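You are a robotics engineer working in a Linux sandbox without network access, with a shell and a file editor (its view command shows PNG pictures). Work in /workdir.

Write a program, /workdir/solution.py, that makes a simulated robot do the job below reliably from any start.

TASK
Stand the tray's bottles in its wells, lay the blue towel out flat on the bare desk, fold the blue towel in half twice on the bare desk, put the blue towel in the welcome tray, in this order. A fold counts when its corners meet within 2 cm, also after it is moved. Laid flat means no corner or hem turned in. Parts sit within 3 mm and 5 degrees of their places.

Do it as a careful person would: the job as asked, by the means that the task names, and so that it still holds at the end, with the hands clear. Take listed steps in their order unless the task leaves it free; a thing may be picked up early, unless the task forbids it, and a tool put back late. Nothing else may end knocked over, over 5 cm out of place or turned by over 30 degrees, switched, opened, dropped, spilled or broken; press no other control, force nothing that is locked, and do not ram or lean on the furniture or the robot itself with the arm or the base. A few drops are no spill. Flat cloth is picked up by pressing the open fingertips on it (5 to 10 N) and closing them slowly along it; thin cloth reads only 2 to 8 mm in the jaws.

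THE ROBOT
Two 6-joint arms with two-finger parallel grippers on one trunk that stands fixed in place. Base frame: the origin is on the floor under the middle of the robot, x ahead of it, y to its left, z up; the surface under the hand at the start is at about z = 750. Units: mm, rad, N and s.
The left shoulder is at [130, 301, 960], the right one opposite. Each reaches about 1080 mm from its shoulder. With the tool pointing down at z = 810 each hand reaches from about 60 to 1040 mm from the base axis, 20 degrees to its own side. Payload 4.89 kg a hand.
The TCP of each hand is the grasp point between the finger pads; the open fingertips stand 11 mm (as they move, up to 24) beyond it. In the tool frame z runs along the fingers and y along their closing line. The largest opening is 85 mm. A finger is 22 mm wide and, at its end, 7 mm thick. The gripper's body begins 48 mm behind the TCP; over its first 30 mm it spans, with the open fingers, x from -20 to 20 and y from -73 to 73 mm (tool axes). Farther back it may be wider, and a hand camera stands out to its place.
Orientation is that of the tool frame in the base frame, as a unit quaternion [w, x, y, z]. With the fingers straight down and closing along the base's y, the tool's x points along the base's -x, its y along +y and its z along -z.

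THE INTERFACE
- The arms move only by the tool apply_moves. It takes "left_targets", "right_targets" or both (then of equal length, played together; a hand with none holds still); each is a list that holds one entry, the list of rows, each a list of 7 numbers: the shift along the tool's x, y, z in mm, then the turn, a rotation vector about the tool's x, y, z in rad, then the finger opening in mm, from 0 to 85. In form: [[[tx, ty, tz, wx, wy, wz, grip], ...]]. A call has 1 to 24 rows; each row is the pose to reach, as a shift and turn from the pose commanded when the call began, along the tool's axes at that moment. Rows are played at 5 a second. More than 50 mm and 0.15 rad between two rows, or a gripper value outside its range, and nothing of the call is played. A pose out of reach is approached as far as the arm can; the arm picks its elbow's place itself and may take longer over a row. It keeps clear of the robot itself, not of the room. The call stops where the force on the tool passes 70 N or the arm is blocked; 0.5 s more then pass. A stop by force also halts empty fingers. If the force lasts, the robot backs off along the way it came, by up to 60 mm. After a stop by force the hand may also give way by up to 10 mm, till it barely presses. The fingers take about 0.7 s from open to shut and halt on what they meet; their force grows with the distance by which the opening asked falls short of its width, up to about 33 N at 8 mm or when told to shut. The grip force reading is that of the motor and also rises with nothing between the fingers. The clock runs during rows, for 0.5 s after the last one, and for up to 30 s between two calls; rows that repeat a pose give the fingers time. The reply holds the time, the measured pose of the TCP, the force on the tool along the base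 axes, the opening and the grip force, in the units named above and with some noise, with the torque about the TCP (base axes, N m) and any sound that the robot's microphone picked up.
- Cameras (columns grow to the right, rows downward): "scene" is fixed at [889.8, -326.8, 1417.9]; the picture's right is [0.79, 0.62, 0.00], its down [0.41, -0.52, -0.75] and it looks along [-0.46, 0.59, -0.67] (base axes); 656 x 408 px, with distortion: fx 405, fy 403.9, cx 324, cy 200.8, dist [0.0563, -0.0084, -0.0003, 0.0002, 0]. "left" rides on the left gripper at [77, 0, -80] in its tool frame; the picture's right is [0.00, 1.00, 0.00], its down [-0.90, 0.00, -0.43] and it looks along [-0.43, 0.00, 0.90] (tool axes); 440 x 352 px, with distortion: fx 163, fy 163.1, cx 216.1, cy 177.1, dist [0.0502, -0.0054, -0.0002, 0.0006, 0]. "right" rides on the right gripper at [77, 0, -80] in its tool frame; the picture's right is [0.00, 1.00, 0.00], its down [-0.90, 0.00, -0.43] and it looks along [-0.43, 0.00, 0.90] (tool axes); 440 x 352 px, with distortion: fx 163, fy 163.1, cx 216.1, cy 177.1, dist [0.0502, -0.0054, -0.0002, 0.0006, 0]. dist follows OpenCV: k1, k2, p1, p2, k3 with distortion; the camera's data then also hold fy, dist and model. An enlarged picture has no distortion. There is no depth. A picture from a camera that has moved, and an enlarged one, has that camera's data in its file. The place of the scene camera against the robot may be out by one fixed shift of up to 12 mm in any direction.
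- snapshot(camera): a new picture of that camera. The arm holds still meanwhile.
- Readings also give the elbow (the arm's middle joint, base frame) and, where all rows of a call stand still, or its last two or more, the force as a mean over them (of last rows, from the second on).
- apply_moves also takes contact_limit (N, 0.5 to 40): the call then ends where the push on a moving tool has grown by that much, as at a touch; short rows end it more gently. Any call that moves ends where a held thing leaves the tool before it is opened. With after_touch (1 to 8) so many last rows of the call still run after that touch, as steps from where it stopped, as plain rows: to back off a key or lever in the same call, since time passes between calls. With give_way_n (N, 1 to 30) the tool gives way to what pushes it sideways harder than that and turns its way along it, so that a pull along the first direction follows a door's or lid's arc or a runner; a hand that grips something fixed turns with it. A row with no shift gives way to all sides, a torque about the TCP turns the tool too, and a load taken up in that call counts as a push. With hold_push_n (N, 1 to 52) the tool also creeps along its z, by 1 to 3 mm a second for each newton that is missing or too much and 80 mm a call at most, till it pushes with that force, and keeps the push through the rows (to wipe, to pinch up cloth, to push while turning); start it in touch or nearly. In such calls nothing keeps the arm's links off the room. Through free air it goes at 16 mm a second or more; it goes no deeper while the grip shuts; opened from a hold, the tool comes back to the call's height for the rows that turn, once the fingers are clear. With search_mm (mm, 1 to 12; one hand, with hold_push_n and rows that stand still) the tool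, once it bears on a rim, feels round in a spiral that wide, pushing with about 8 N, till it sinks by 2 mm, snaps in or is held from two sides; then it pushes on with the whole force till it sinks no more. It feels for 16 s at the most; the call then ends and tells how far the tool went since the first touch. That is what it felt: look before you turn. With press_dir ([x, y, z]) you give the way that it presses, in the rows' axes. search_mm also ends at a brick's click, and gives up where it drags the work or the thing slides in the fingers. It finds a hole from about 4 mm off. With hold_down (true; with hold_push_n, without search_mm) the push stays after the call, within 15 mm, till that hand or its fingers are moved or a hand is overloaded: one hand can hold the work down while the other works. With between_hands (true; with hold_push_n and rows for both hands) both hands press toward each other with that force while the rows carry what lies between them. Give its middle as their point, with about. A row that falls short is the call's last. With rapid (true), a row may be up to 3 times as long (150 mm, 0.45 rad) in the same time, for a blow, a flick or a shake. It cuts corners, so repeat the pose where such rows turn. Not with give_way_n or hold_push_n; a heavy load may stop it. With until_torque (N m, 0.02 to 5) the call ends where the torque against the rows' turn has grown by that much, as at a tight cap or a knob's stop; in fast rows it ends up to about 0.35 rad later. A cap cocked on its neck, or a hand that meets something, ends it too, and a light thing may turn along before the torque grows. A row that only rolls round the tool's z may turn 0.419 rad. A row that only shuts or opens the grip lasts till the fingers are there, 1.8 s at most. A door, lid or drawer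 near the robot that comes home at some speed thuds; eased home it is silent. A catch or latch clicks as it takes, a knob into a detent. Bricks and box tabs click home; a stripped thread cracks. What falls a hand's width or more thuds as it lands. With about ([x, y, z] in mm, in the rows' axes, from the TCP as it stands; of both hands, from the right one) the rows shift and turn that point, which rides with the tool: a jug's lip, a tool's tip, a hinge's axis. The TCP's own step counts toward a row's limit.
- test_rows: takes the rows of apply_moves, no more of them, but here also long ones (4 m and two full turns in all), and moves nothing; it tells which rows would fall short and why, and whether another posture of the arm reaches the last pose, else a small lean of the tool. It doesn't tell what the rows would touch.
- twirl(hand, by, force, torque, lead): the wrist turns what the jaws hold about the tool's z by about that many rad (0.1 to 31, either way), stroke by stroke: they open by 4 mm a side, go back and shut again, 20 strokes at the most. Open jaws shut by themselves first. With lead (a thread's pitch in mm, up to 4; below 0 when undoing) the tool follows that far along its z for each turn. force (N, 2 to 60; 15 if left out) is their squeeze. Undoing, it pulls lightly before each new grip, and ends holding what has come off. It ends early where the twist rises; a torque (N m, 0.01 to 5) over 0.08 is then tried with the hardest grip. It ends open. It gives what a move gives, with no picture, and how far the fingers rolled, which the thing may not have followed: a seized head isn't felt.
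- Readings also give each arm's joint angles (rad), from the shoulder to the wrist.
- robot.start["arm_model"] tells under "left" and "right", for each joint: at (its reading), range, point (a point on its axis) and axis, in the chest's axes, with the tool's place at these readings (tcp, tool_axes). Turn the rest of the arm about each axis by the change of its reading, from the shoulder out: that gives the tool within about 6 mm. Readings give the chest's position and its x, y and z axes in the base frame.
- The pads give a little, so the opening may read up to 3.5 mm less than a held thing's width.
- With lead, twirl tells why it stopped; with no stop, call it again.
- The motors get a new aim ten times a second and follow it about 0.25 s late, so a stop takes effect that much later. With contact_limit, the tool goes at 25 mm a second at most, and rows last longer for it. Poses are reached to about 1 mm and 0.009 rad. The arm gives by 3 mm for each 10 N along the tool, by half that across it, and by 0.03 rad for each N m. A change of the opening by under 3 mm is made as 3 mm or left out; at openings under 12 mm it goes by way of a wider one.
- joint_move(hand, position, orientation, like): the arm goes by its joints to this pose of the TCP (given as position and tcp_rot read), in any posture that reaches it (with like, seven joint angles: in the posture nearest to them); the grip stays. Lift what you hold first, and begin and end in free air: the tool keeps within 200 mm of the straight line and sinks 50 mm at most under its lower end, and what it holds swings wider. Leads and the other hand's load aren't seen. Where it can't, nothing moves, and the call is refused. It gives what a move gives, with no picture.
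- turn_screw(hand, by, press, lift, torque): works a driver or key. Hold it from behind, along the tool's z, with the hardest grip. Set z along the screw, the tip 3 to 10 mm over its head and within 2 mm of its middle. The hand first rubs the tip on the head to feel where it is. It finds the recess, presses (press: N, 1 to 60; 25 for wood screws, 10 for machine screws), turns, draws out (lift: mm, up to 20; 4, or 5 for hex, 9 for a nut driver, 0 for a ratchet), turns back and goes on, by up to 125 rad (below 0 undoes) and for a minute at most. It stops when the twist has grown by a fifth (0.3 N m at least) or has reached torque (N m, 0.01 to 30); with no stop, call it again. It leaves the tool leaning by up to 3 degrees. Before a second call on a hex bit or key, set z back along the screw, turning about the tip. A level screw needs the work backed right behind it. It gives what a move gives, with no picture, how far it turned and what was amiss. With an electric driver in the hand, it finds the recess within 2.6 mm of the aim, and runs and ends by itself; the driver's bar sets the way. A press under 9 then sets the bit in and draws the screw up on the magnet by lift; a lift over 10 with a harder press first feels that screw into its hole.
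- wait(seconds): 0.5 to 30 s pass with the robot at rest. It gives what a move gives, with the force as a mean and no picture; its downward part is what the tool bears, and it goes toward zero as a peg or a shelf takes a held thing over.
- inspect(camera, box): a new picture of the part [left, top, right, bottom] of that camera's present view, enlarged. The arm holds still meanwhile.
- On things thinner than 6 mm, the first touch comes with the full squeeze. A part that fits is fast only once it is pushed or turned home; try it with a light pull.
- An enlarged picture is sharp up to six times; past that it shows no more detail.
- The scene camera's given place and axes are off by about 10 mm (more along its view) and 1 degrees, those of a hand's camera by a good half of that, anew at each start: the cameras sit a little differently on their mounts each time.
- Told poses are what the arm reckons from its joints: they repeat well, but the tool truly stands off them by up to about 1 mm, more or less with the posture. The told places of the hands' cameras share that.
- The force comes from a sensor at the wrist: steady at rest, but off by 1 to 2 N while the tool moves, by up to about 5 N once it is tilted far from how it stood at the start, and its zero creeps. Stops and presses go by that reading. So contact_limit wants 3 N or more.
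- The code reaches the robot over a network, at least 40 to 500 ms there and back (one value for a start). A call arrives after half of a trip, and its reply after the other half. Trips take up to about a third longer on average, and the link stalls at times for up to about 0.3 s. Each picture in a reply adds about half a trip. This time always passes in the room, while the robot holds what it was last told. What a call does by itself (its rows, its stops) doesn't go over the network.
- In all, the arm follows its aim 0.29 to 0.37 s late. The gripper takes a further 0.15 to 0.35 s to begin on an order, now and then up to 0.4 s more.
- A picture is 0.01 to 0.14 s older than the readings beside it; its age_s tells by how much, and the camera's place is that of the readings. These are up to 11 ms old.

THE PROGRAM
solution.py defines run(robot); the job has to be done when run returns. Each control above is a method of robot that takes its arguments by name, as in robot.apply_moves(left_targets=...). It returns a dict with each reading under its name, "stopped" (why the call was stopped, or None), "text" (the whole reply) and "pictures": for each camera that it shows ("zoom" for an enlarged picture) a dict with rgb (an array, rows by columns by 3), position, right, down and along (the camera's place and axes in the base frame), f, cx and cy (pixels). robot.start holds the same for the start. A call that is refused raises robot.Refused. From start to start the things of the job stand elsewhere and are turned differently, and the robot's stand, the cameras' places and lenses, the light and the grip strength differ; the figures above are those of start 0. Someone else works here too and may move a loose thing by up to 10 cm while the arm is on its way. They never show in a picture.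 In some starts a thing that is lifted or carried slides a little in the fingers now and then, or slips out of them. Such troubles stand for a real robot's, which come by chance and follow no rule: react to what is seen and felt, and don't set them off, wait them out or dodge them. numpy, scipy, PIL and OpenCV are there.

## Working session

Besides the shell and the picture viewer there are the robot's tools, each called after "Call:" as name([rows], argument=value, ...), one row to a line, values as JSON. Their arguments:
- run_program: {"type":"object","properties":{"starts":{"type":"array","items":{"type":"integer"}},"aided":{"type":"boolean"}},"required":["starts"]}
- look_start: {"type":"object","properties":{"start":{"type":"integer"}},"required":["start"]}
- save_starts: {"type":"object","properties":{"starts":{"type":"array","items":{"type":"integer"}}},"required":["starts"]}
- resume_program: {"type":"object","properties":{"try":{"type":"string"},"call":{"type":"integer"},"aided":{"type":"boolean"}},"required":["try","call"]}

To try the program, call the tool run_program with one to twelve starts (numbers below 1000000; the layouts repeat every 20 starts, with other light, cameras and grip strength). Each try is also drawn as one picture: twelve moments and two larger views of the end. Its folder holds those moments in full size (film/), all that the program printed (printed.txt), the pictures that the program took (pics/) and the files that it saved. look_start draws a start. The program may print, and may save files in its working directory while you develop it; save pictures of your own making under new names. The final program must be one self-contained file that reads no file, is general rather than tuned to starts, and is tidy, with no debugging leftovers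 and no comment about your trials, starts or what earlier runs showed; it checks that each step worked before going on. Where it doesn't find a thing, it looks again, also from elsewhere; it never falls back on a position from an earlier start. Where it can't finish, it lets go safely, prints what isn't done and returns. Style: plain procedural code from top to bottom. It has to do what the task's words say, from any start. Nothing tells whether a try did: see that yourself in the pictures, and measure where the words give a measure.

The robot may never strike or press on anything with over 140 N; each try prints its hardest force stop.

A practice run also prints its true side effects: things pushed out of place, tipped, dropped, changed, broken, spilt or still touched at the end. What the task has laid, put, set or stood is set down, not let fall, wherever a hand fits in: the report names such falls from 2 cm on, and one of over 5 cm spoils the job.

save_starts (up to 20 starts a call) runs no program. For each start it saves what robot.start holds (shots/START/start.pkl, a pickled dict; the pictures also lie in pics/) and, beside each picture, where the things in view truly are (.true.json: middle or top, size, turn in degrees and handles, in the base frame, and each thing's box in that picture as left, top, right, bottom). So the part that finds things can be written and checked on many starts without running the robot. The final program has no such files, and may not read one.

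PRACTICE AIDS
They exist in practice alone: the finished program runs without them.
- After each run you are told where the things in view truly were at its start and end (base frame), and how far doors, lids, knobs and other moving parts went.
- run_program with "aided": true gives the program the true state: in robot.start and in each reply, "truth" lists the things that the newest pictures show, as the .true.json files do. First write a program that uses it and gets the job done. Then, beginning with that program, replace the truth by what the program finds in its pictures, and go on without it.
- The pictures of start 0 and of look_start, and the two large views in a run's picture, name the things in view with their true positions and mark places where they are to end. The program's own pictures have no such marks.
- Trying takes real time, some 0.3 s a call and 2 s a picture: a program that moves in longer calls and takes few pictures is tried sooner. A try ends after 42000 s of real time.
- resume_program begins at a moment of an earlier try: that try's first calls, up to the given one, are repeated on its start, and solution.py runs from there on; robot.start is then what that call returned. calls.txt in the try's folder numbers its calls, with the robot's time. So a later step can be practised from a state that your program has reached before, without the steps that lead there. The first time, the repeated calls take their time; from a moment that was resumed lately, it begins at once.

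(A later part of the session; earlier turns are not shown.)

```bash
cd /workdir; ls; wc -l src/*.py dev/*.py; cat src/a_core.py src/b_see.py
```

```text
__pycache__
dev
pics
runs
shots
solution.py
src
start0
view
   226 src/a_core.py
   126 src/b_see.py
    99 src/c_tray.py
   197 src/d_bottles.py
   240 src/e_cloth.py
   175 src/f_flat.py
   150 src/g_fold.py
   186 dev/base.py
    30 dev/e1.py
    30 dev/e2.py
    69 dev/e3.py
    80 dev/e4.py
   235 dev/e5.py
    34 dev/e6.py
    72 dev/hem.py
    74 dev/hooks.py
    42 dev/kin.py
    13 dev/lay.py
    13 dev/lib.py
    14 dev/montage.py
    12 dev/mp.py
    24 dev/r_all.py
    19 dev/r_bottles.py
    65 dev/r_common.py
    78 dev/r_e2e.py
    35 dev/r_f2.py
    27 dev/r_f3.py
    24 dev/r_g.py
    27 dev/r_grip.py
    28 dev/r_mid.py
    42 dev/r_seat.py
    23 dev/r_strip.py
    50 dev/r_t2.py
    62 dev/r_t3.py
    46 dev/r_t4.py
    32 dev/r_tr.py
    22 dev/r_tst.py
    88 dev/see1.py
     6 dev/surveys.py
    23 dev/sv.py
  2838 total
"""Stands the bottles in the tray's wells, lays the towel flat, folds it twice and puts it in the tray.

Lengths are in mm and angles in rad, in the base frame. All seeing is done with the hand cameras.
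"""
from itertools import combinations, product

import cv2
import numpy as np
from scipy.ndimage import gaussian_filter1d, map_coordinates, maximum_filter1d
from scipy.optimize import least_squares
from scipy.spatial.transform import Rotation

# The robot
HANDS = ("left", "right")
SIDE = {"left": 1, "right": -1}
ARM_BASE = {"left": np.array([60.0, 420.0]), "right": np.array([60.0, -420.0])}
PARKING = {"left": np.array([470.0, 620.0, 1080.0]), "right": np.array([400.0, -600.0, 1060.0])}
SHOULDER_Z, UPPER_ARM, FOREARM, ARM_RADIUS = 960.0, 425.0, 392.0, 56.0
CAMERA = np.array([77.0, 0.0, -80.0])
HAND_BALLS = np.array([[0, 0, -60, 26], [0, 42, -40, 22], [0, -42, -40, 22], [0, 0, -105, 42], [0, 0, -160, 44],
                       [0, 0, -230, 62], [*CAMERA, 28]], float)  # x, y, z in the tool frame, and radius

# The things
DESK = 750.0
DESK_DEPTH = 450.0
BOX_DEPTH, BOX_FROM_WALL, BOX_TOP = 292.0, (715.0, 1055.0), 905.0  # the room that is kept free for the white box
TRAY_FLOOR, TRAY_RIM = 756.0, 778.0
WELL_MOUTH = 776.5
TRAY_HALF = np.array([165.0, 105.0])
WELLS_FROM_MIDDLE, WELL_PITCH, WELL_RADIUS = 132.0, 63.0, 16.0
COMPARTMENT_FROM_MIDDLE, COMPARTMENT_HALF = 33.0, np.array([124.0, 97.0])
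BOTTLE_HEIGHT, BOTTLE_WIDTH, CAP_DEPTH = 84.0, 30.0, 9.0
BOTTLE_GRIP = 43.0  # the height of the TCP over the foot of a held bottle
TOWEL_LONG, TOWEL_SHORT = 399.0, 295.0
CREEP = 2.0  # how far off its middle the towel is pinched, as the upper half of a fold comes out longer

UP = np.array([0.0, 0.0, 1.0])

hand = {h: {"fix": np.zeros(6)} for h in HANDS}  # the latest readings, and the camera's correction
world = {}                                       # the robot, and what has been seen of the room


class Trouble(Exception):
    """A step did not work."""


# ---------------------------------------------------------------- geometry

def unit(v):
    return np.asarray(v, float) / np.linalg.norm(v)


def norm(v):
    return np.linalg.norm(v, axis=-1)


def heading(v):
    return np.arctan2(v[1], v[0])


def toward(angle):
    return np.array([np.cos(angle), np.sin(angle)])


def across(v):
    """v turned a quarter turn to the left."""
    return np.stack([-v[..., 1], v[..., 0]], -1)


def wrap(angle, period=2 * np.pi):
    return (angle + period / 2) % period - period / 2


def at(xy, z):
    xy = np.asarray(xy, float)
    return np.stack(np.broadcast_arrays(xy[..., 0], xy[..., 1], z), -1)


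def turned(rotation_vector):
    return Rotation.from_rotvec(rotation_vector).as_matrix()


def down(yaw=0.0, lean=0.0, lean_to=np.pi):
    """The tool pointing down, its jaws closing along y turned by yaw, its tip leaning toward the heading lean_to."""
    return turned(at(-lean * across(toward(lean_to)), 0)) @ turned(yaw * UP) @ np.diag([-1.0, 1.0, -1.0])


def tip_length(opening):
    """How far the fingertips stand beyond the TCP."""
    return np.interp(opening, [0, 20, 45, 65, 85], [24, 24, 22, 18, 11])


def arm_points(h, p, R):
    """Points along the forearm and the wrist at this pose; None unless the arm gets there with its joints off their stops."""
    base = at(ARM_BASE[h], SHOULDER_Z)
    wrist = p - 242 * R[:, 2] - base
    if norm(wrist[:2]) < 180:
        return None
    plane = toward(heading(wrist) + SIDE[h] * np.arcsin(133 / norm(wrist[:2])))
    link = unit(np.cross(R[:, 2], at(across(plane), 0)))
    joint = wrist - 100 * link
    end = at(plane * (joint[:2] @ plane), joint[2])
    if not 150 < norm(end) < 806 or abs(np.arctan2(link @ R[:, 1], -link @ R[:, 0])) > 2.85:
        return None
    pitch = np.arctan2(end[2], end[:2] @ plane) + np.arccos((UPPER_ARM ** 2 + end @ end - FOREARM ** 2) / (2 * UPPER_ARM * norm(end)))
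    elbow = UPPER_ARM * at(np.cos(pitch) * plane, np.sin(pitch))
    return base + np.r_[np.linspace(elbow, end, 12), [(end + joint) / 2, joint]]


def reaches(h, p, R):
    return arm_points(h, p, R) is not None


def tray_axes():
    return np.c_[world["tray"]["axis"], across(world["tray"]["axis"])]


def compartment():
    return world["tray"]["middle"] + COMPARTMENT_FROM_MIDDLE * world["tray"]["axis"]


def hand_balls(p, R):
    return p + HAND_BALLS[:, :3] @ R.T


def fits(h, p, R, bottles=()):
    """Whether the arm gets to this pose, and keeps off the desk, the wall, the white box, the tray and the bottles."""
    arm = arm_points(h, p, R)
    if arm is None:
        return False
    c, radius = np.r_[hand_balls(p, R), arm], np.r_[HAND_BALLS[:, 3], np.full(len(arm), ARM_RADIUS)] + 4
    tray = world["tray"]
    local = (c[:, :2] - tray["middle"]) @ tray_axes()
    from_wall = world["wall"] - c[:, 1]
    beside_box = np.maximum(BOX_FROM_WALL[0] - from_wall, from_wall - BOX_FROM_WALL[1])
    gaps = [c[:, 2] - DESK, from_wall,
            norm(np.maximum(np.c_[np.abs(local) - TRAY_HALF, c[:, 2] - TRAY_RIM], 0)),
            norm(np.maximum(np.c_[world["front"] + BOX_DEPTH - c[:, 0], beside_box, c[:, 2] - BOX_TOP], 0))]
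    for bottle in (*tray["wells"], *bottles):
        gaps.append(norm(np.maximum(np.c_[norm(c[:, :2] - bottle) - 14, c[:, 2] - TRAY_FLOOR - BOTTLE_HEIGHT], 0)))
    return bool(np.all(np.array(gaps) > radius))


# ---------------------------------------------------------------- moving

def read(reply):
    for h in HANDS:
        if h + "_position" in reply:
            w, x, y, z = reply[h + "_tcp_rot"]
            hand[h].update(p=np.array(reply[h + "_position"], float), R=Rotation.from_quat([x, y, z, w]).as_matrix(),
                           opening=reply[h + "_opening"])
    dev_read(reply)  # dev
    return reply


def play(paths, **options):
    """Plays (position, orientation, grip) rows for one hand or both; tells why they were stopped, or None."""
    for first in range(0, len(next(iter(paths.values()))), 24):
        targets = {}
        for h, path in paths.items():
            p0, R0 = hand[h]["p"], hand[h]["R"]
            rows = [[*R0.T @ (p - p0), *Rotation.from_matrix(R0.T @ R).as_rotvec(), grip] for p, R, grip in path[first:first + 24]]
            targets[h + "_targets"] = [np.array(rows).tolist()]
            hand[h]["grip"] = rows[-1][6]
        try:
            stopped = read(world["robot"].apply_moves(**targets, **options))["stopped"]
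        except world["robot"].Refused as refusal:
            raise Trouble(f"a move was refused: {refusal}")
        if stopped:
            return stopped
        if not options and any(norm(hand[h]["p"] - path[:first + 24][-1][0]) > 10 for h, path in paths.items()):
            log("SHORT", hands(), D["last"]["text"][:500].replace("\n", " | "))  # dev
            return "a hand fell short"
    return None


def route(legs, speed=240.0, rest=0, **options):
    """Moves through (position, orientation, grip) waypoints, where None keeps what was before; tells why it stopped."""
    paths = {h: [(hand[h]["p"], hand[h]["R"], hand[h]["grip"])] for h in legs}
    for waypoints in zip(*legs.values()):
        steps = {}
        for h, (p, R, grip) in zip(legs, waypoints):
            p0, R0, grip0 = paths[h][-1]
            steps[h] = (np.zeros(3) if p is None else p - p0,
                        np.zeros(3) if R is None else Rotation.from_matrix(R0.T @ R).as_rotvec(),
                        grip0 if grip is None else grip)
        count = int(np.ceil(max(max(5 * norm(shift) / speed, norm(turn) / 0.135, 1) for shift, turn, _ in steps.values())))
        for h, (shift, turn, grip) in steps.items():
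            p0, R0, _ = paths[h][-1]
            paths[h] += [(p0 + shift * i / count, R0 @ turned(turn * i / count), grip) for i in range(1, count + 1)]
    return play({h: path[1:] + path[-1:] * rest for h, path in paths.items()}, **options)


def travel(legs, **options):
    """A route that has to run to its end."""
    stopped = route(legs, **options)
    if stopped:
        raise Trouble(stopped)


def move(h, p=None, R=None, grip=None, **options):
    travel({h: [(p, R, grip)]}, **options)


def touch_down(h, lowest, force=4):
    """Lowers the hand till it touches; False if it gets to the height lowest without a touch."""
    return route({h: [(at(hand[h]["p"], lowest), None, None)]}, speed=25, contact_limit=force) is not None


def rise(h, z):
    """The waypoint straight over the hand at the height z or above, drawn in as far as the arm's reach asks."""
    p, R = at(hand[h]["p"], max(z, hand[h]["p"][2])), hand[h]["R"]
    for _ in range(12):
        if not reaches(h, p, R) and norm(p[:2] - ARM_BASE[h]) > 600:
            p = p - at(10 * unit(p[:2] - ARM_BASE[h]), 0)
    return p, None, None


def park(h):
    if norm(hand[h]["p"] - PARKING[h]) > 20:
        travel({h: [rise(h, 930), (PARKING[h], down(), 85)]})


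def make_way(h):
    """Takes the other hand, which is empty, out of this one's way."""
    park("left" if h == "right" else "right")


# ---------------------------------------------------------------- seeing

def corrected(pic, fix):
    """The picture with its camera turned by fix[:3] / 200 and shifted by fix[3:], in the camera's own axes."""
    axes = np.c_[pic["right"], pic["down"], pic["along"]]
    right, downward, along = (axes @ turned(fix[:3] / 200)).T
    return dict(pic, position=pic["position"] + axes @ fix[3:], right=right, down=downward, along=along)


def picture(h, box):
    pic = corrected(read(world["robot"].inspect(camera=h, box=[float(b) for b in box]))["pictures"]["zoom"], hand[h]["fix"])
    dev_keep(h, pic)  # dev
    return pic


def look_at(h, target, distance, half_width, yaw=0.0, lean=0.26):
    """Takes a picture of the target from about that distance, clear of the fingers."""
    R = down(yaw, lean, yaw + np.pi)
    p = target - R @ (CAMERA + distance * unit([-0.26, 0, 0.966]))
    for _ in range(30):
        if not reaches(h, p, R):
            p = p + at(10 * unit(ARM_BASE[h] + [450, 0] - p[:2]), 0)
    travel({h: [rise(h, min(p[2], 900)), (p, R, 85)]}, rest=1)
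    return picture(h, [216 - half_width, 150 - 0.8 * half_width, 216 + half_width, 150 + 0.8 * half_width])


def project(pic, points):
    d = np.asarray(points, float) - pic["position"]
    depth = d @ pic["along"]
    return np.stack([pic["cx"] + pic["f"] * (d @ pic["right"]) / depth, pic["cy"] + pic["f"] * (d @ pic["down"]) / depth], -1)


def on_level(pic, pixels, z):
    """Where the rays of these pixels meet the level z, as x and y."""
    uv = (np.asarray(pixels, float) - [pic["cx"], pic["cy"]]) / pic["f"]
    ray = pic["along"] + uv[..., :1] * pic["right"] + uv[..., 1:] * pic["down"]
    return pic["position"][:2] + ray[..., :2] * (z - pic["position"][2]) / np.minimum(ray[..., 2:], -0.05)


def in_view(pic, points, margin=0):
    uv = project(pic, points)
    return np.all((uv >= margin) & (uv <= np.array(pic["rgb"].shape[1::-1]) - 1 - margin), axis=-1)


def sample(pic, image, points):
    uv = project(pic, points)
    return map_coordinates(image, [uv[..., 1], uv[..., 0]], order=1, mode="nearest")


def channels(pic, blur=0.7):
    return cv2.split(cv2.GaussianBlur(pic["rgb"].astype(np.float32), (0, 0), blur))


def level_grid(pic, z, step):
    """A grid of points on the level z over all that the picture shows; its rows run along x."""
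    h, w = pic["rgb"].shape[:2]
    seen = np.clip(on_level(pic, [[0, 0], [w, 0], [0, h], [w, h]], z), pic["position"][:2] - 560, pic["position"][:2] + 560)
    xs, ys = (np.arange(low, high, step) for low, high in zip(seen.min(0), seen.max(0)))
    return at(np.stack(np.meshgrid(xs, ys, indexing="ij"), -1), z)


def towel_mask(pic):
    r, g, b = channels(pic, 0.8)
    return ((b - r > 0.08 * (b + r + 10)) & (b > g) & (b > 25)).astype(np.uint8)


def well_middle(pic, image, middle):
    """Refines the middle of a well from the steps in brightness along rays."""
    rays = toward(np.linspace(0, 2 * np.pi, 48, endpoint=False)).T
    radii = WELL_RADIUS + np.arange(-3.5, 4, 0.2)
    for _ in range(3):
        values = sample(pic, image, at(middle + rays[:, None] * radii[:, None], WELL_MOUTH))
        edge = radii[gaussian_filter1d(values, 3, axis=1, order=1, mode="nearest").argmax(1)]
        fit = least_squares(lambda v: edge - v[2] - rays @ v[:2], [0, 0, WELL_RADIUS], loss="soft_l1", f_scale=0.4)
        middle = middle + fit.x[:2]
    return middle


def empty_wells(pic):
    """The middles of all that looks like an empty well, the clearest first."""
    step = 1.5
    image = np.log(channels(pic, 0.4)[0] + 8)
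    grid = level_grid(pic, WELL_MOUTH, step)
    top = cv2.GaussianBlur(sample(pic, image, grid), (0, 0), 0.8)
    steps = []
    for ray in toward(np.linspace(0, 2 * np.pi, 16, endpoint=False)).T:
        inside, outside = (np.roll(top, -np.round(ray * (WELL_RADIUS + d) / step).astype(int), (0, 1)) for d in (-3, 4.5))
        steps.append(outside - inside)
    score = np.sort(steps, axis=0)[1:6].mean(0) * cv2.erode(in_view(pic, grid).astype(np.uint8), np.ones((21, 21)))
    peaks = (score > 0.12) & (score == cv2.dilate(score, np.ones((21, 21))))
    return [well_middle(pic, image, p[:2]) for p in grid[peaks][np.argsort(-score[peaks])[:8]]]


def row_of_three(points):
    """The three of the points that stand as the wells do, from near to far, or None."""
    for trio in combinations(points, 3):
        a, b, c = max(([trio[i], trio[i - 1], trio[i - 2]] for i in range(3)), key=lambda t: norm(t[0] - t[2]))
        if abs(norm(c - a) - 2 * WELL_PITCH) < 9 and norm(a + c - 2 * b) < 9:
            return np.array([a, b, c] if a[0] < c[0] else [c, b, a])
    return None


def bottle_masks(pic):
    """The pixels of the bottles' green glass, and those that are as black as their caps."""
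    r, g, b = channels(pic)
    green = (g > 1.25 * r + 2) & (g > 1.03 * b)
    bright = np.median(r)
    black = ~green & (r - b < 0.1 * (r + b) + 2) & (b - r < 0.14 * (r + b) + 3) & (r < bright)
    return green, black


def caps(pic):
    """The pixels of the middles of the black patches that border on green glass."""
    green, black = bottle_masks(pic)
    black = cv2.morphologyEx(black.astype(np.uint8), cv2.MORPH_OPEN, np.ones((3, 3)))
    count, labels, stats, middles = cv2.connectedComponentsWithStats(black)
    found = []
    for i in range(1, count):
        pixels_per_mm = pic["f"] / norm(at(on_level(pic, middles[i], TRAY_RIM + 30), TRAY_RIM + 30) - pic["position"])
        if 150 < stats[i, cv2.CC_STAT_AREA] / pixels_per_mm ** 2 < 1400:
            size = 2 * int(4 * pixels_per_mm) + 3
            if np.sum(green & (cv2.dilate((labels == i).astype(np.uint8), np.ones((size, size))) > 0)) > 25 * pixels_per_mm ** 2:
                found.append(middles[i])
    return found
```

```bash
cd /workdir; cat src/c_tray.py src/d_bottles.py
```

```text
# ---------------------------------------------------------------- the tray and the desk

def overview(h, xy):
    travel({h: [rise(h, 900), (at(xy, 1120), down(0, 0.15), 85)]}, rest=1)
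    return picture(h, [65, 5, 375, 253])


def standing_bottles(pic):
    return [on_level(pic, cap, TRAY_FLOOR + BOTTLE_HEIGHT - CAP_DEPTH) for cap in caps(pic)]


def wells_in(pic):
    """The row of wells, whether they are empty or hold a bottle."""
    return row_of_three(empty_wells(pic) + standing_bottles(pic))


def search_wells():
    for xy in ((590, 30), (590, 240), (590, -170), (500, 130), (680, 130), (500, -80), (680, -80)):
        pic = overview("right", xy)
        wells = wells_in(pic)
        if wells is not None:
            return wells
    raise Trouble("the tray's wells were not found")


def calibrate():
    """Finds how each hand camera sits on its mount, from pictures of the wells taken from several sides."""
    for _ in range(3):
        wells, views = search_wells(), []
        for h in ("right", "left"):
            for yaw, lean, distance in ((0, 0.26, 350), (-1.3, 0.26, 250), (0, 0.45, 260), (0, 0, 240), (1.3, 0.26, 250)):
                try:
                    pic = look_at(h, at(wells[1], TRAY_RIM), distance, 90, yaw, lean)
                except Trouble:
                    continue
                row = row_of_three(empty_wells(pic))
                if row is not None:
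                    views.append((h, pic, project(pic, at(row, WELL_MOUTH))))
            park(h)

        def misfit(v):
            fixes = {"left": v[:6], "right": v[6:12]}
            gaps = [2 * (on_level(corrected(pic, fixes[h]), pixels, WELL_MOUTH + v[12]).ravel() - v[13:]) for h, pic, pixels in views]
            return np.concatenate(gaps + [v[:12] / 4, 2 * v[12:13]])

        if all(sum(view[0] == h for view in views) >= 3 for h in HANDS):
            fit = least_squares(misfit, np.r_[np.zeros(13), wells.ravel()], loss="soft_l1")
            log("calibrate", len(views), str(fit.x[:13].round(1).tolist()), np.abs(fit.fun[:-13]).max().round(1))  # dev
            if np.abs(fit.fun[:-13]).max() < 6:
                hand["left"]["fix"], hand["right"]["fix"] = fit.x[:6], fit.x[6:12]
                return fit.x[13:].reshape(3, 2)
    raise Trouble("the pictures of the wells do not agree")


def note_tray(wells, axis):
    """Notes where the tray stands; axis points roughly from its wells to its middle."""
    square = across(unit(wells[2] - wells[0]))
    axis = square * np.sign(square @ axis)
    middle = wells.mean(0) + WELLS_FROM_MIDDLE * axis
    reach = np.abs(np.c_[axis, across(axis)]) @ TRAY_HALF
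    world["tray"] = {"wells": wells, "axis": axis, "middle": middle, "low": middle - reach, "high": middle + reach}
    world["tray_end"] = middle[1] + reach[1]


def find_tray(wells):
    """Notes the tray; its compartment lies on the side of the wells where the bottles are."""
    pic = look_at("right", at(wells[1], TRAY_RIM), 380, 140)
    offsets = on_level(pic, np.argwhere(bottle_masks(pic)[0])[:, ::-1], TRAY_RIM) - wells[1]
    axis = across(unit(wells[2] - wells[0]))
    near = (np.abs(offsets @ across(axis)) < 120) & (np.abs(offsets @ axis) < 320)
    if not near.any():
        raise Trouble("no bottles were seen in the tray")
    note_tray(wells, axis * np.median(offsets[near] @ axis))


def desk_edge(pic, axis, span, stretch):
    """The coordinate, within span along this base axis, of the clearest straight edge that runs over the stretch."""
    ours, others = np.arange(*span, 1.0), np.arange(*stretch, 5.0)
    grid = np.stack(np.meshgrid(ours, others, indexing="ij"), -1)
    grid = at(grid[..., ::-1] if axis else grid, DESK)
    red, green, blue = (np.log(sample(pic, c, grid) + 8) for c in channels(pic))
    steps = [gaussian_filter1d(layer, 3, axis=0, order=1, mode="nearest") for layer in (green - blue, (red + green) / 4)]
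    strength = np.abs(np.median(np.sum(steps, axis=0) * in_view(pic, grid, 3), axis=1))
    return ours[strength.argmax()] if strength.max() > 0.012 else None


def find_desk():
    """Notes the desk's front edge and its end at the wall."""
    low, high = world["tray"]["low"], world["tray"]["high"]
    for y in (400, 300, 480):
        pic = overview("left", (low[0] + 190, high[1] + y))
        front = desk_edge(pic, 0, (low[0] - 130, low[0] + 20), (high[1] + 30, high[1] + 480))
        wall = desk_edge(pic, 1, (high[1] + 440, high[1] + 800), (low[0] + 20, low[0] + 300))
        if front and wall:
            world.update(front=front, wall=wall)
            return
    raise Trouble("the desk's edges were not found")


# ---------------------------------------------------------------- the bottles

def look_at_tray():
    """Notes where the tray is now; gives its empty wells and the bottles that are not in a well."""
    for attempt in range(4):
        axis = world["tray"]["axis"]
        if attempt:
            note_tray(search_wells(), axis)
        pic = look_at("right", at(world["tray"]["middle"] - 15 * axis, 840), 280 + 30 * attempt, 105 + 12 * attempt)
        wells = wells_in(pic)
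        if wells is not None:
            note_tray(wells, axis)
            bottles = standing_bottles(pic)
            empty = [well for well in wells if all(norm(well - bottle) > 10 for bottle in bottles)]
            loose = [bottle for bottle in bottles if norm(wells - bottle).min() > 10]
            log("tray", rel(wells[1]), "loose", rel(loose) if loose else "", "empty", len(empty), tray_truth(wells, bottles))  # dev
            if len(loose) >= len(empty) or loose and attempt > 1:
                return empty, loose
    raise Trouble("a bottle or the tray was not found")


def lying_bottle(pic, cap):
    """The middle of the bottle with this cap and the way from its foot to its cap, if it lies on its side."""
    green, level = bottle_masks(pic)[0].astype(float), TRAY_FLOOR + 22
    top = on_level(pic, cap, level)
    ways = toward(np.linspace(0, 2 * np.pi, 180, endpoint=False)).T

    def greenness(distances):
        patch = np.array(list(product(distances, np.linspace(-12, 12, 9))))
        points = top - patch[:, :1] * ways[:, None] + patch[:, 1:] * across(ways)[:, None]
        return sample(pic, green, at(points, level)).mean(1)

    score = greenness([60, 65, 70]) * (greenness([14, 17]) > 0.4) * (greenness([32, 42]) < 0.3)
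    if score.max() < 0.5:
        return None
    way = unit(ways[score > 0.8 * score.max()].sum(0))
    return top - 35 * way, way


def open_and_rise():
    """Opens the right hand a little and draws it back along its fingers."""
    p, R = hand["right"]["p"], hand["right"]["R"]
    move("right", grip=46, rest=3)
    travel({"right": [(p - 70 * R[:, 2], None, None)]}, speed=100)
    travel({"right": [rise("right", 900)]})


def grip_bottle():
    """Shuts the right hand; it opens again unless it then holds something as wide as a bottle."""
    move("right", grip=0, rest=2)
    log("grip", hands())  # dev
    if abs(hand["right"]["opening"] - BOTTLE_WIDTH) > 4:
        raise Trouble("the jaws missed the bottle")


def take_standing(pic, bottle, others):
    """Grips a standing bottle, with the fingers as far from the other bottles and the towel as they can be."""
    cloth = towel_mask(pic).astype(float)

    def room(yaw):
        fingers = bottle + np.linspace(-60, 60, 13)[:, None] * across(toward(yaw))
        walls = np.abs((fingers[3:-3] - compartment()) @ tray_axes()) - COMPARTMENT_HALF
        gap = min([norm(fingers - other).min() for other in others] + [45])
        return gap - 30 * sample(pic, cloth, at(fingers[3:-3], 790)).max() - 10 * (walls.max() > -5) - 4 * abs(yaw)

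    yaw = max(np.linspace(-1.4, 1.2, 14), key=room)
    travel({"right": [(at(bottle, 900), down(yaw), 52), (at(bottle, 880), None, None)]}, rest=1)
    if all(norm(seen - bottle) > 11 for seen in standing_bottles(picture("right", [150, 130, 290, 242]))):
        raise Trouble("the bottle is no longer where it was")
    if touch_down("right", TRAY_FLOOR + BOTTLE_GRIP) and hand["right"]["p"][2] > TRAY_FLOOR + BOTTLE_GRIP + 6:
        raise Trouble("a finger met something beside the bottle")
    grip_bottle()


def take_lying(middle, R):
    """Grips a lying bottle; one that lies against the tray's wall is first rolled off it."""
    tips = at(middle, TRAY_FLOOR + 2) + [0, 0, 11 * np.hypot(*R[:2, 2])] - 12 * R[:, 2] + 11 * R[2, 2] * -UP
    travel({"right": [rise("right", 900), (at(tips, 900), R, 46), (tips + 45 * UP, None, None)]})
    for _ in range(3):
        touch_down("right", tips[2] - 9)
        if hand["right"]["p"][2] < tips[2] + 6:
            break
        inward = R[:, 1] * np.sign(R[:2, 1] @ (compartment() - middle))
        move("right", hand["right"]["p"] + 3 * UP + 9 * inward, speed=25)
    move("right", hand["right"]["p"] + 2 * UP)
    grip_bottle()


def free_spots(others):
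    """Places in the compartment, those with the most room first."""
    spots = [compartment() + tray_axes() @ offset for offset in product((-55, -25, 0, 25, 55), (-45, 0, 45))]
    return sorted(spots, key=lambda s: norm(s - compartment()) / 4 - min([norm(s - other) for other in others] + [110]))


def set_down_at(spot, R):
    """Lifts the held bottle over the rim, turns it and lowers it till it touches."""
    travel({"right": [(at(hand["right"]["p"], 855), None, None), (at(spot, 855), R, None)]}, speed=120)
    touch_down("right", TRAY_FLOOR + 15)
    open_and_rise()


def stand_up(middle, way, others):
    """Takes a lying bottle aslant and stands it; where it lies awkwardly, lays it handier first."""
    slant = down(heading(way), 0.85, heading(-way))
    grip = at(middle + 6 * way, TRAY_FLOOR + 25)
    if reaches("right", grip + 120 * UP, slant) and fits("right", grip, slant, others) and abs(heading(way) + 0.5) < 1.6:
        for spot, yaw in product(free_spots(others), (0, -0.5, 0.5, -1)):
            R, p = down(yaw, np.pi / 2 - 0.85, yaw), at(spot, TRAY_FLOOR + 48)
            if fits("right", p + 4 * UP, R, others):
                take_lying(grip[:2], slant)
                return set_down_at(spot, R)
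    handy = heading(world["tray"]["axis"] * -np.sign(world["tray"]["axis"][1]))
    turn = wrap(handy - heading(way))
    yaw = min((wrap(heading(way), np.pi) + k * np.pi for k in (-1, 0, 1)), key=lambda y: abs(y + turn / 2 + 0.3))
    take_lying(middle, down(np.clip(yaw, -2, 1.6)))
    set_down_at(free_spots(others)[0], down(np.clip(yaw + turn, -2, 1.6)))


def held_well(pic):
    """Whether the bottle's foot shows where it should under the jaws."""
    depths = np.arange(10, 100.0)
    front = hand["right"]["p"] + at([BOTTLE_WIDTH / 2, 0], depths) @ hand["right"]["R"].T
    green = depths[sample(pic, bottle_masks(pic)[0].astype(float), front) > 0.5]
    log("held", green.max() if len(green) else None, held_truth())  # dev
    return len(green) > 0 and abs(green.max() + 1 - BOTTLE_GRIP) < 10 and hand["right"]["opening"] > BOTTLE_WIDTH - 2


def carry_to(well, others):
    """Brings the held bottle beside the well and looks at both; gives the well's middle, or None if either has shifted."""
    axis = world["tray"]["axis"]
    start, beside = hand["right"]["p"][:2], well + 56 * axis
    crowded = any(norm(np.linspace(start, beside, 20) - other).min() < 62 for other in others)
    z = TRAY_FLOOR + BOTTLE_GRIP + (100 if crowded else 55)
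    R = down(wrap(heading(axis) - np.pi / 2, np.pi))
    travel({"right": [(at(start, z), None, None), (at(beside, z), R, None)]}, speed=120, rest=1)
    pic = picture("right", [116, 105, 316, 265])
    seen = [w for w in empty_wells(pic) if norm(w - well) < 12]
    log("well seen", [(w - well).round(1) for w in seen], hands())  # dev
    return seen[0] if held_well(pic) and seen else None


def seat_bottle(well):
    """Lowers the held bottle into the well, letting the well's mouth guide it; False if it stays outside."""
    over, seated = TRAY_RIM + BOTTLE_GRIP + 14, TRAY_RIM + tip_length(BOTTLE_WIDTH) + 2
    for miss in ([0, 0], [3.5, 0], [-3.5, 0], [0, 3.5], [0, -3.5]):
        travel({"right": [rise("right", over), (at(well + miss, max(over, hand["right"]["p"][2])), None, None)]}, speed=80, rest=1)
        if touch_down("right", seated):
            route({"right": [(None, None, None)]}, rest=12, hold_push_n=6, give_way_n=1)
        log("seat", hands(), held_truth())  # dev
        if hand["right"]["opening"] < BOTTLE_WIDTH - 2:
            return False
        if hand["right"]["p"][2] < seated + 5:
            move("right", at(hand["right"]["p"], seated + 1))
            return True
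    return False


def put_bottle_back(others):
    """Stands the held bottle in the compartment, wherever the tray is now."""
    travel({"right": [rise("right", 880)]}, speed=120)
    if hand["right"]["opening"] > 10:
        wells = wells_in(overview("left", world["tray"]["middle"] + [40, 290]))
        park("left")
        if wells is not None:
            note_tray(wells, world["tray"]["axis"])
        spot = min(free_spots(others)[:4], key=lambda s: norm(s - hand["right"]["p"][:2]))
        move("right", at(spot, 880), speed=120)
        touch_down("right", TRAY_FLOOR + 35)


def stand_bottles():
    """Stands the bottles in the wells, the far well first, till a picture shows a cap over each well."""
    for _ in range(30):
        empty, loose = look_at_tray()
        if not empty:
            return
        loose.sort(key=lambda b: (b - empty[-1]) @ world["tray"]["axis"])
        pic = look_at("right", at(loose[0], 830), 190, 95)
        cap = min(caps(pic), key=lambda c: norm(on_level(pic, c, 830) - loose[0]), default=None)
        if cap is None:
            continue
        try:
            lying = lying_bottle(pic, cap)
            if lying:
                log("lying", rel(lying[0]), lying[1].round(2))  # dev
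                stand_up(*lying, loose[1:])
                continue
            take_standing(pic, on_level(pic, cap, TRAY_FLOOR + BOTTLE_HEIGHT - CAP_DEPTH), loose[1:])
            well = carry_to(empty[-1], loose[1:])
            if well is None or not seat_bottle(well):
                put_bottle_back(loose[1:])
        except Trouble as trouble:
            log("trouble", trouble)  # dev
        open_and_rise()
    raise Trouble("not every well holds a bottle")
```

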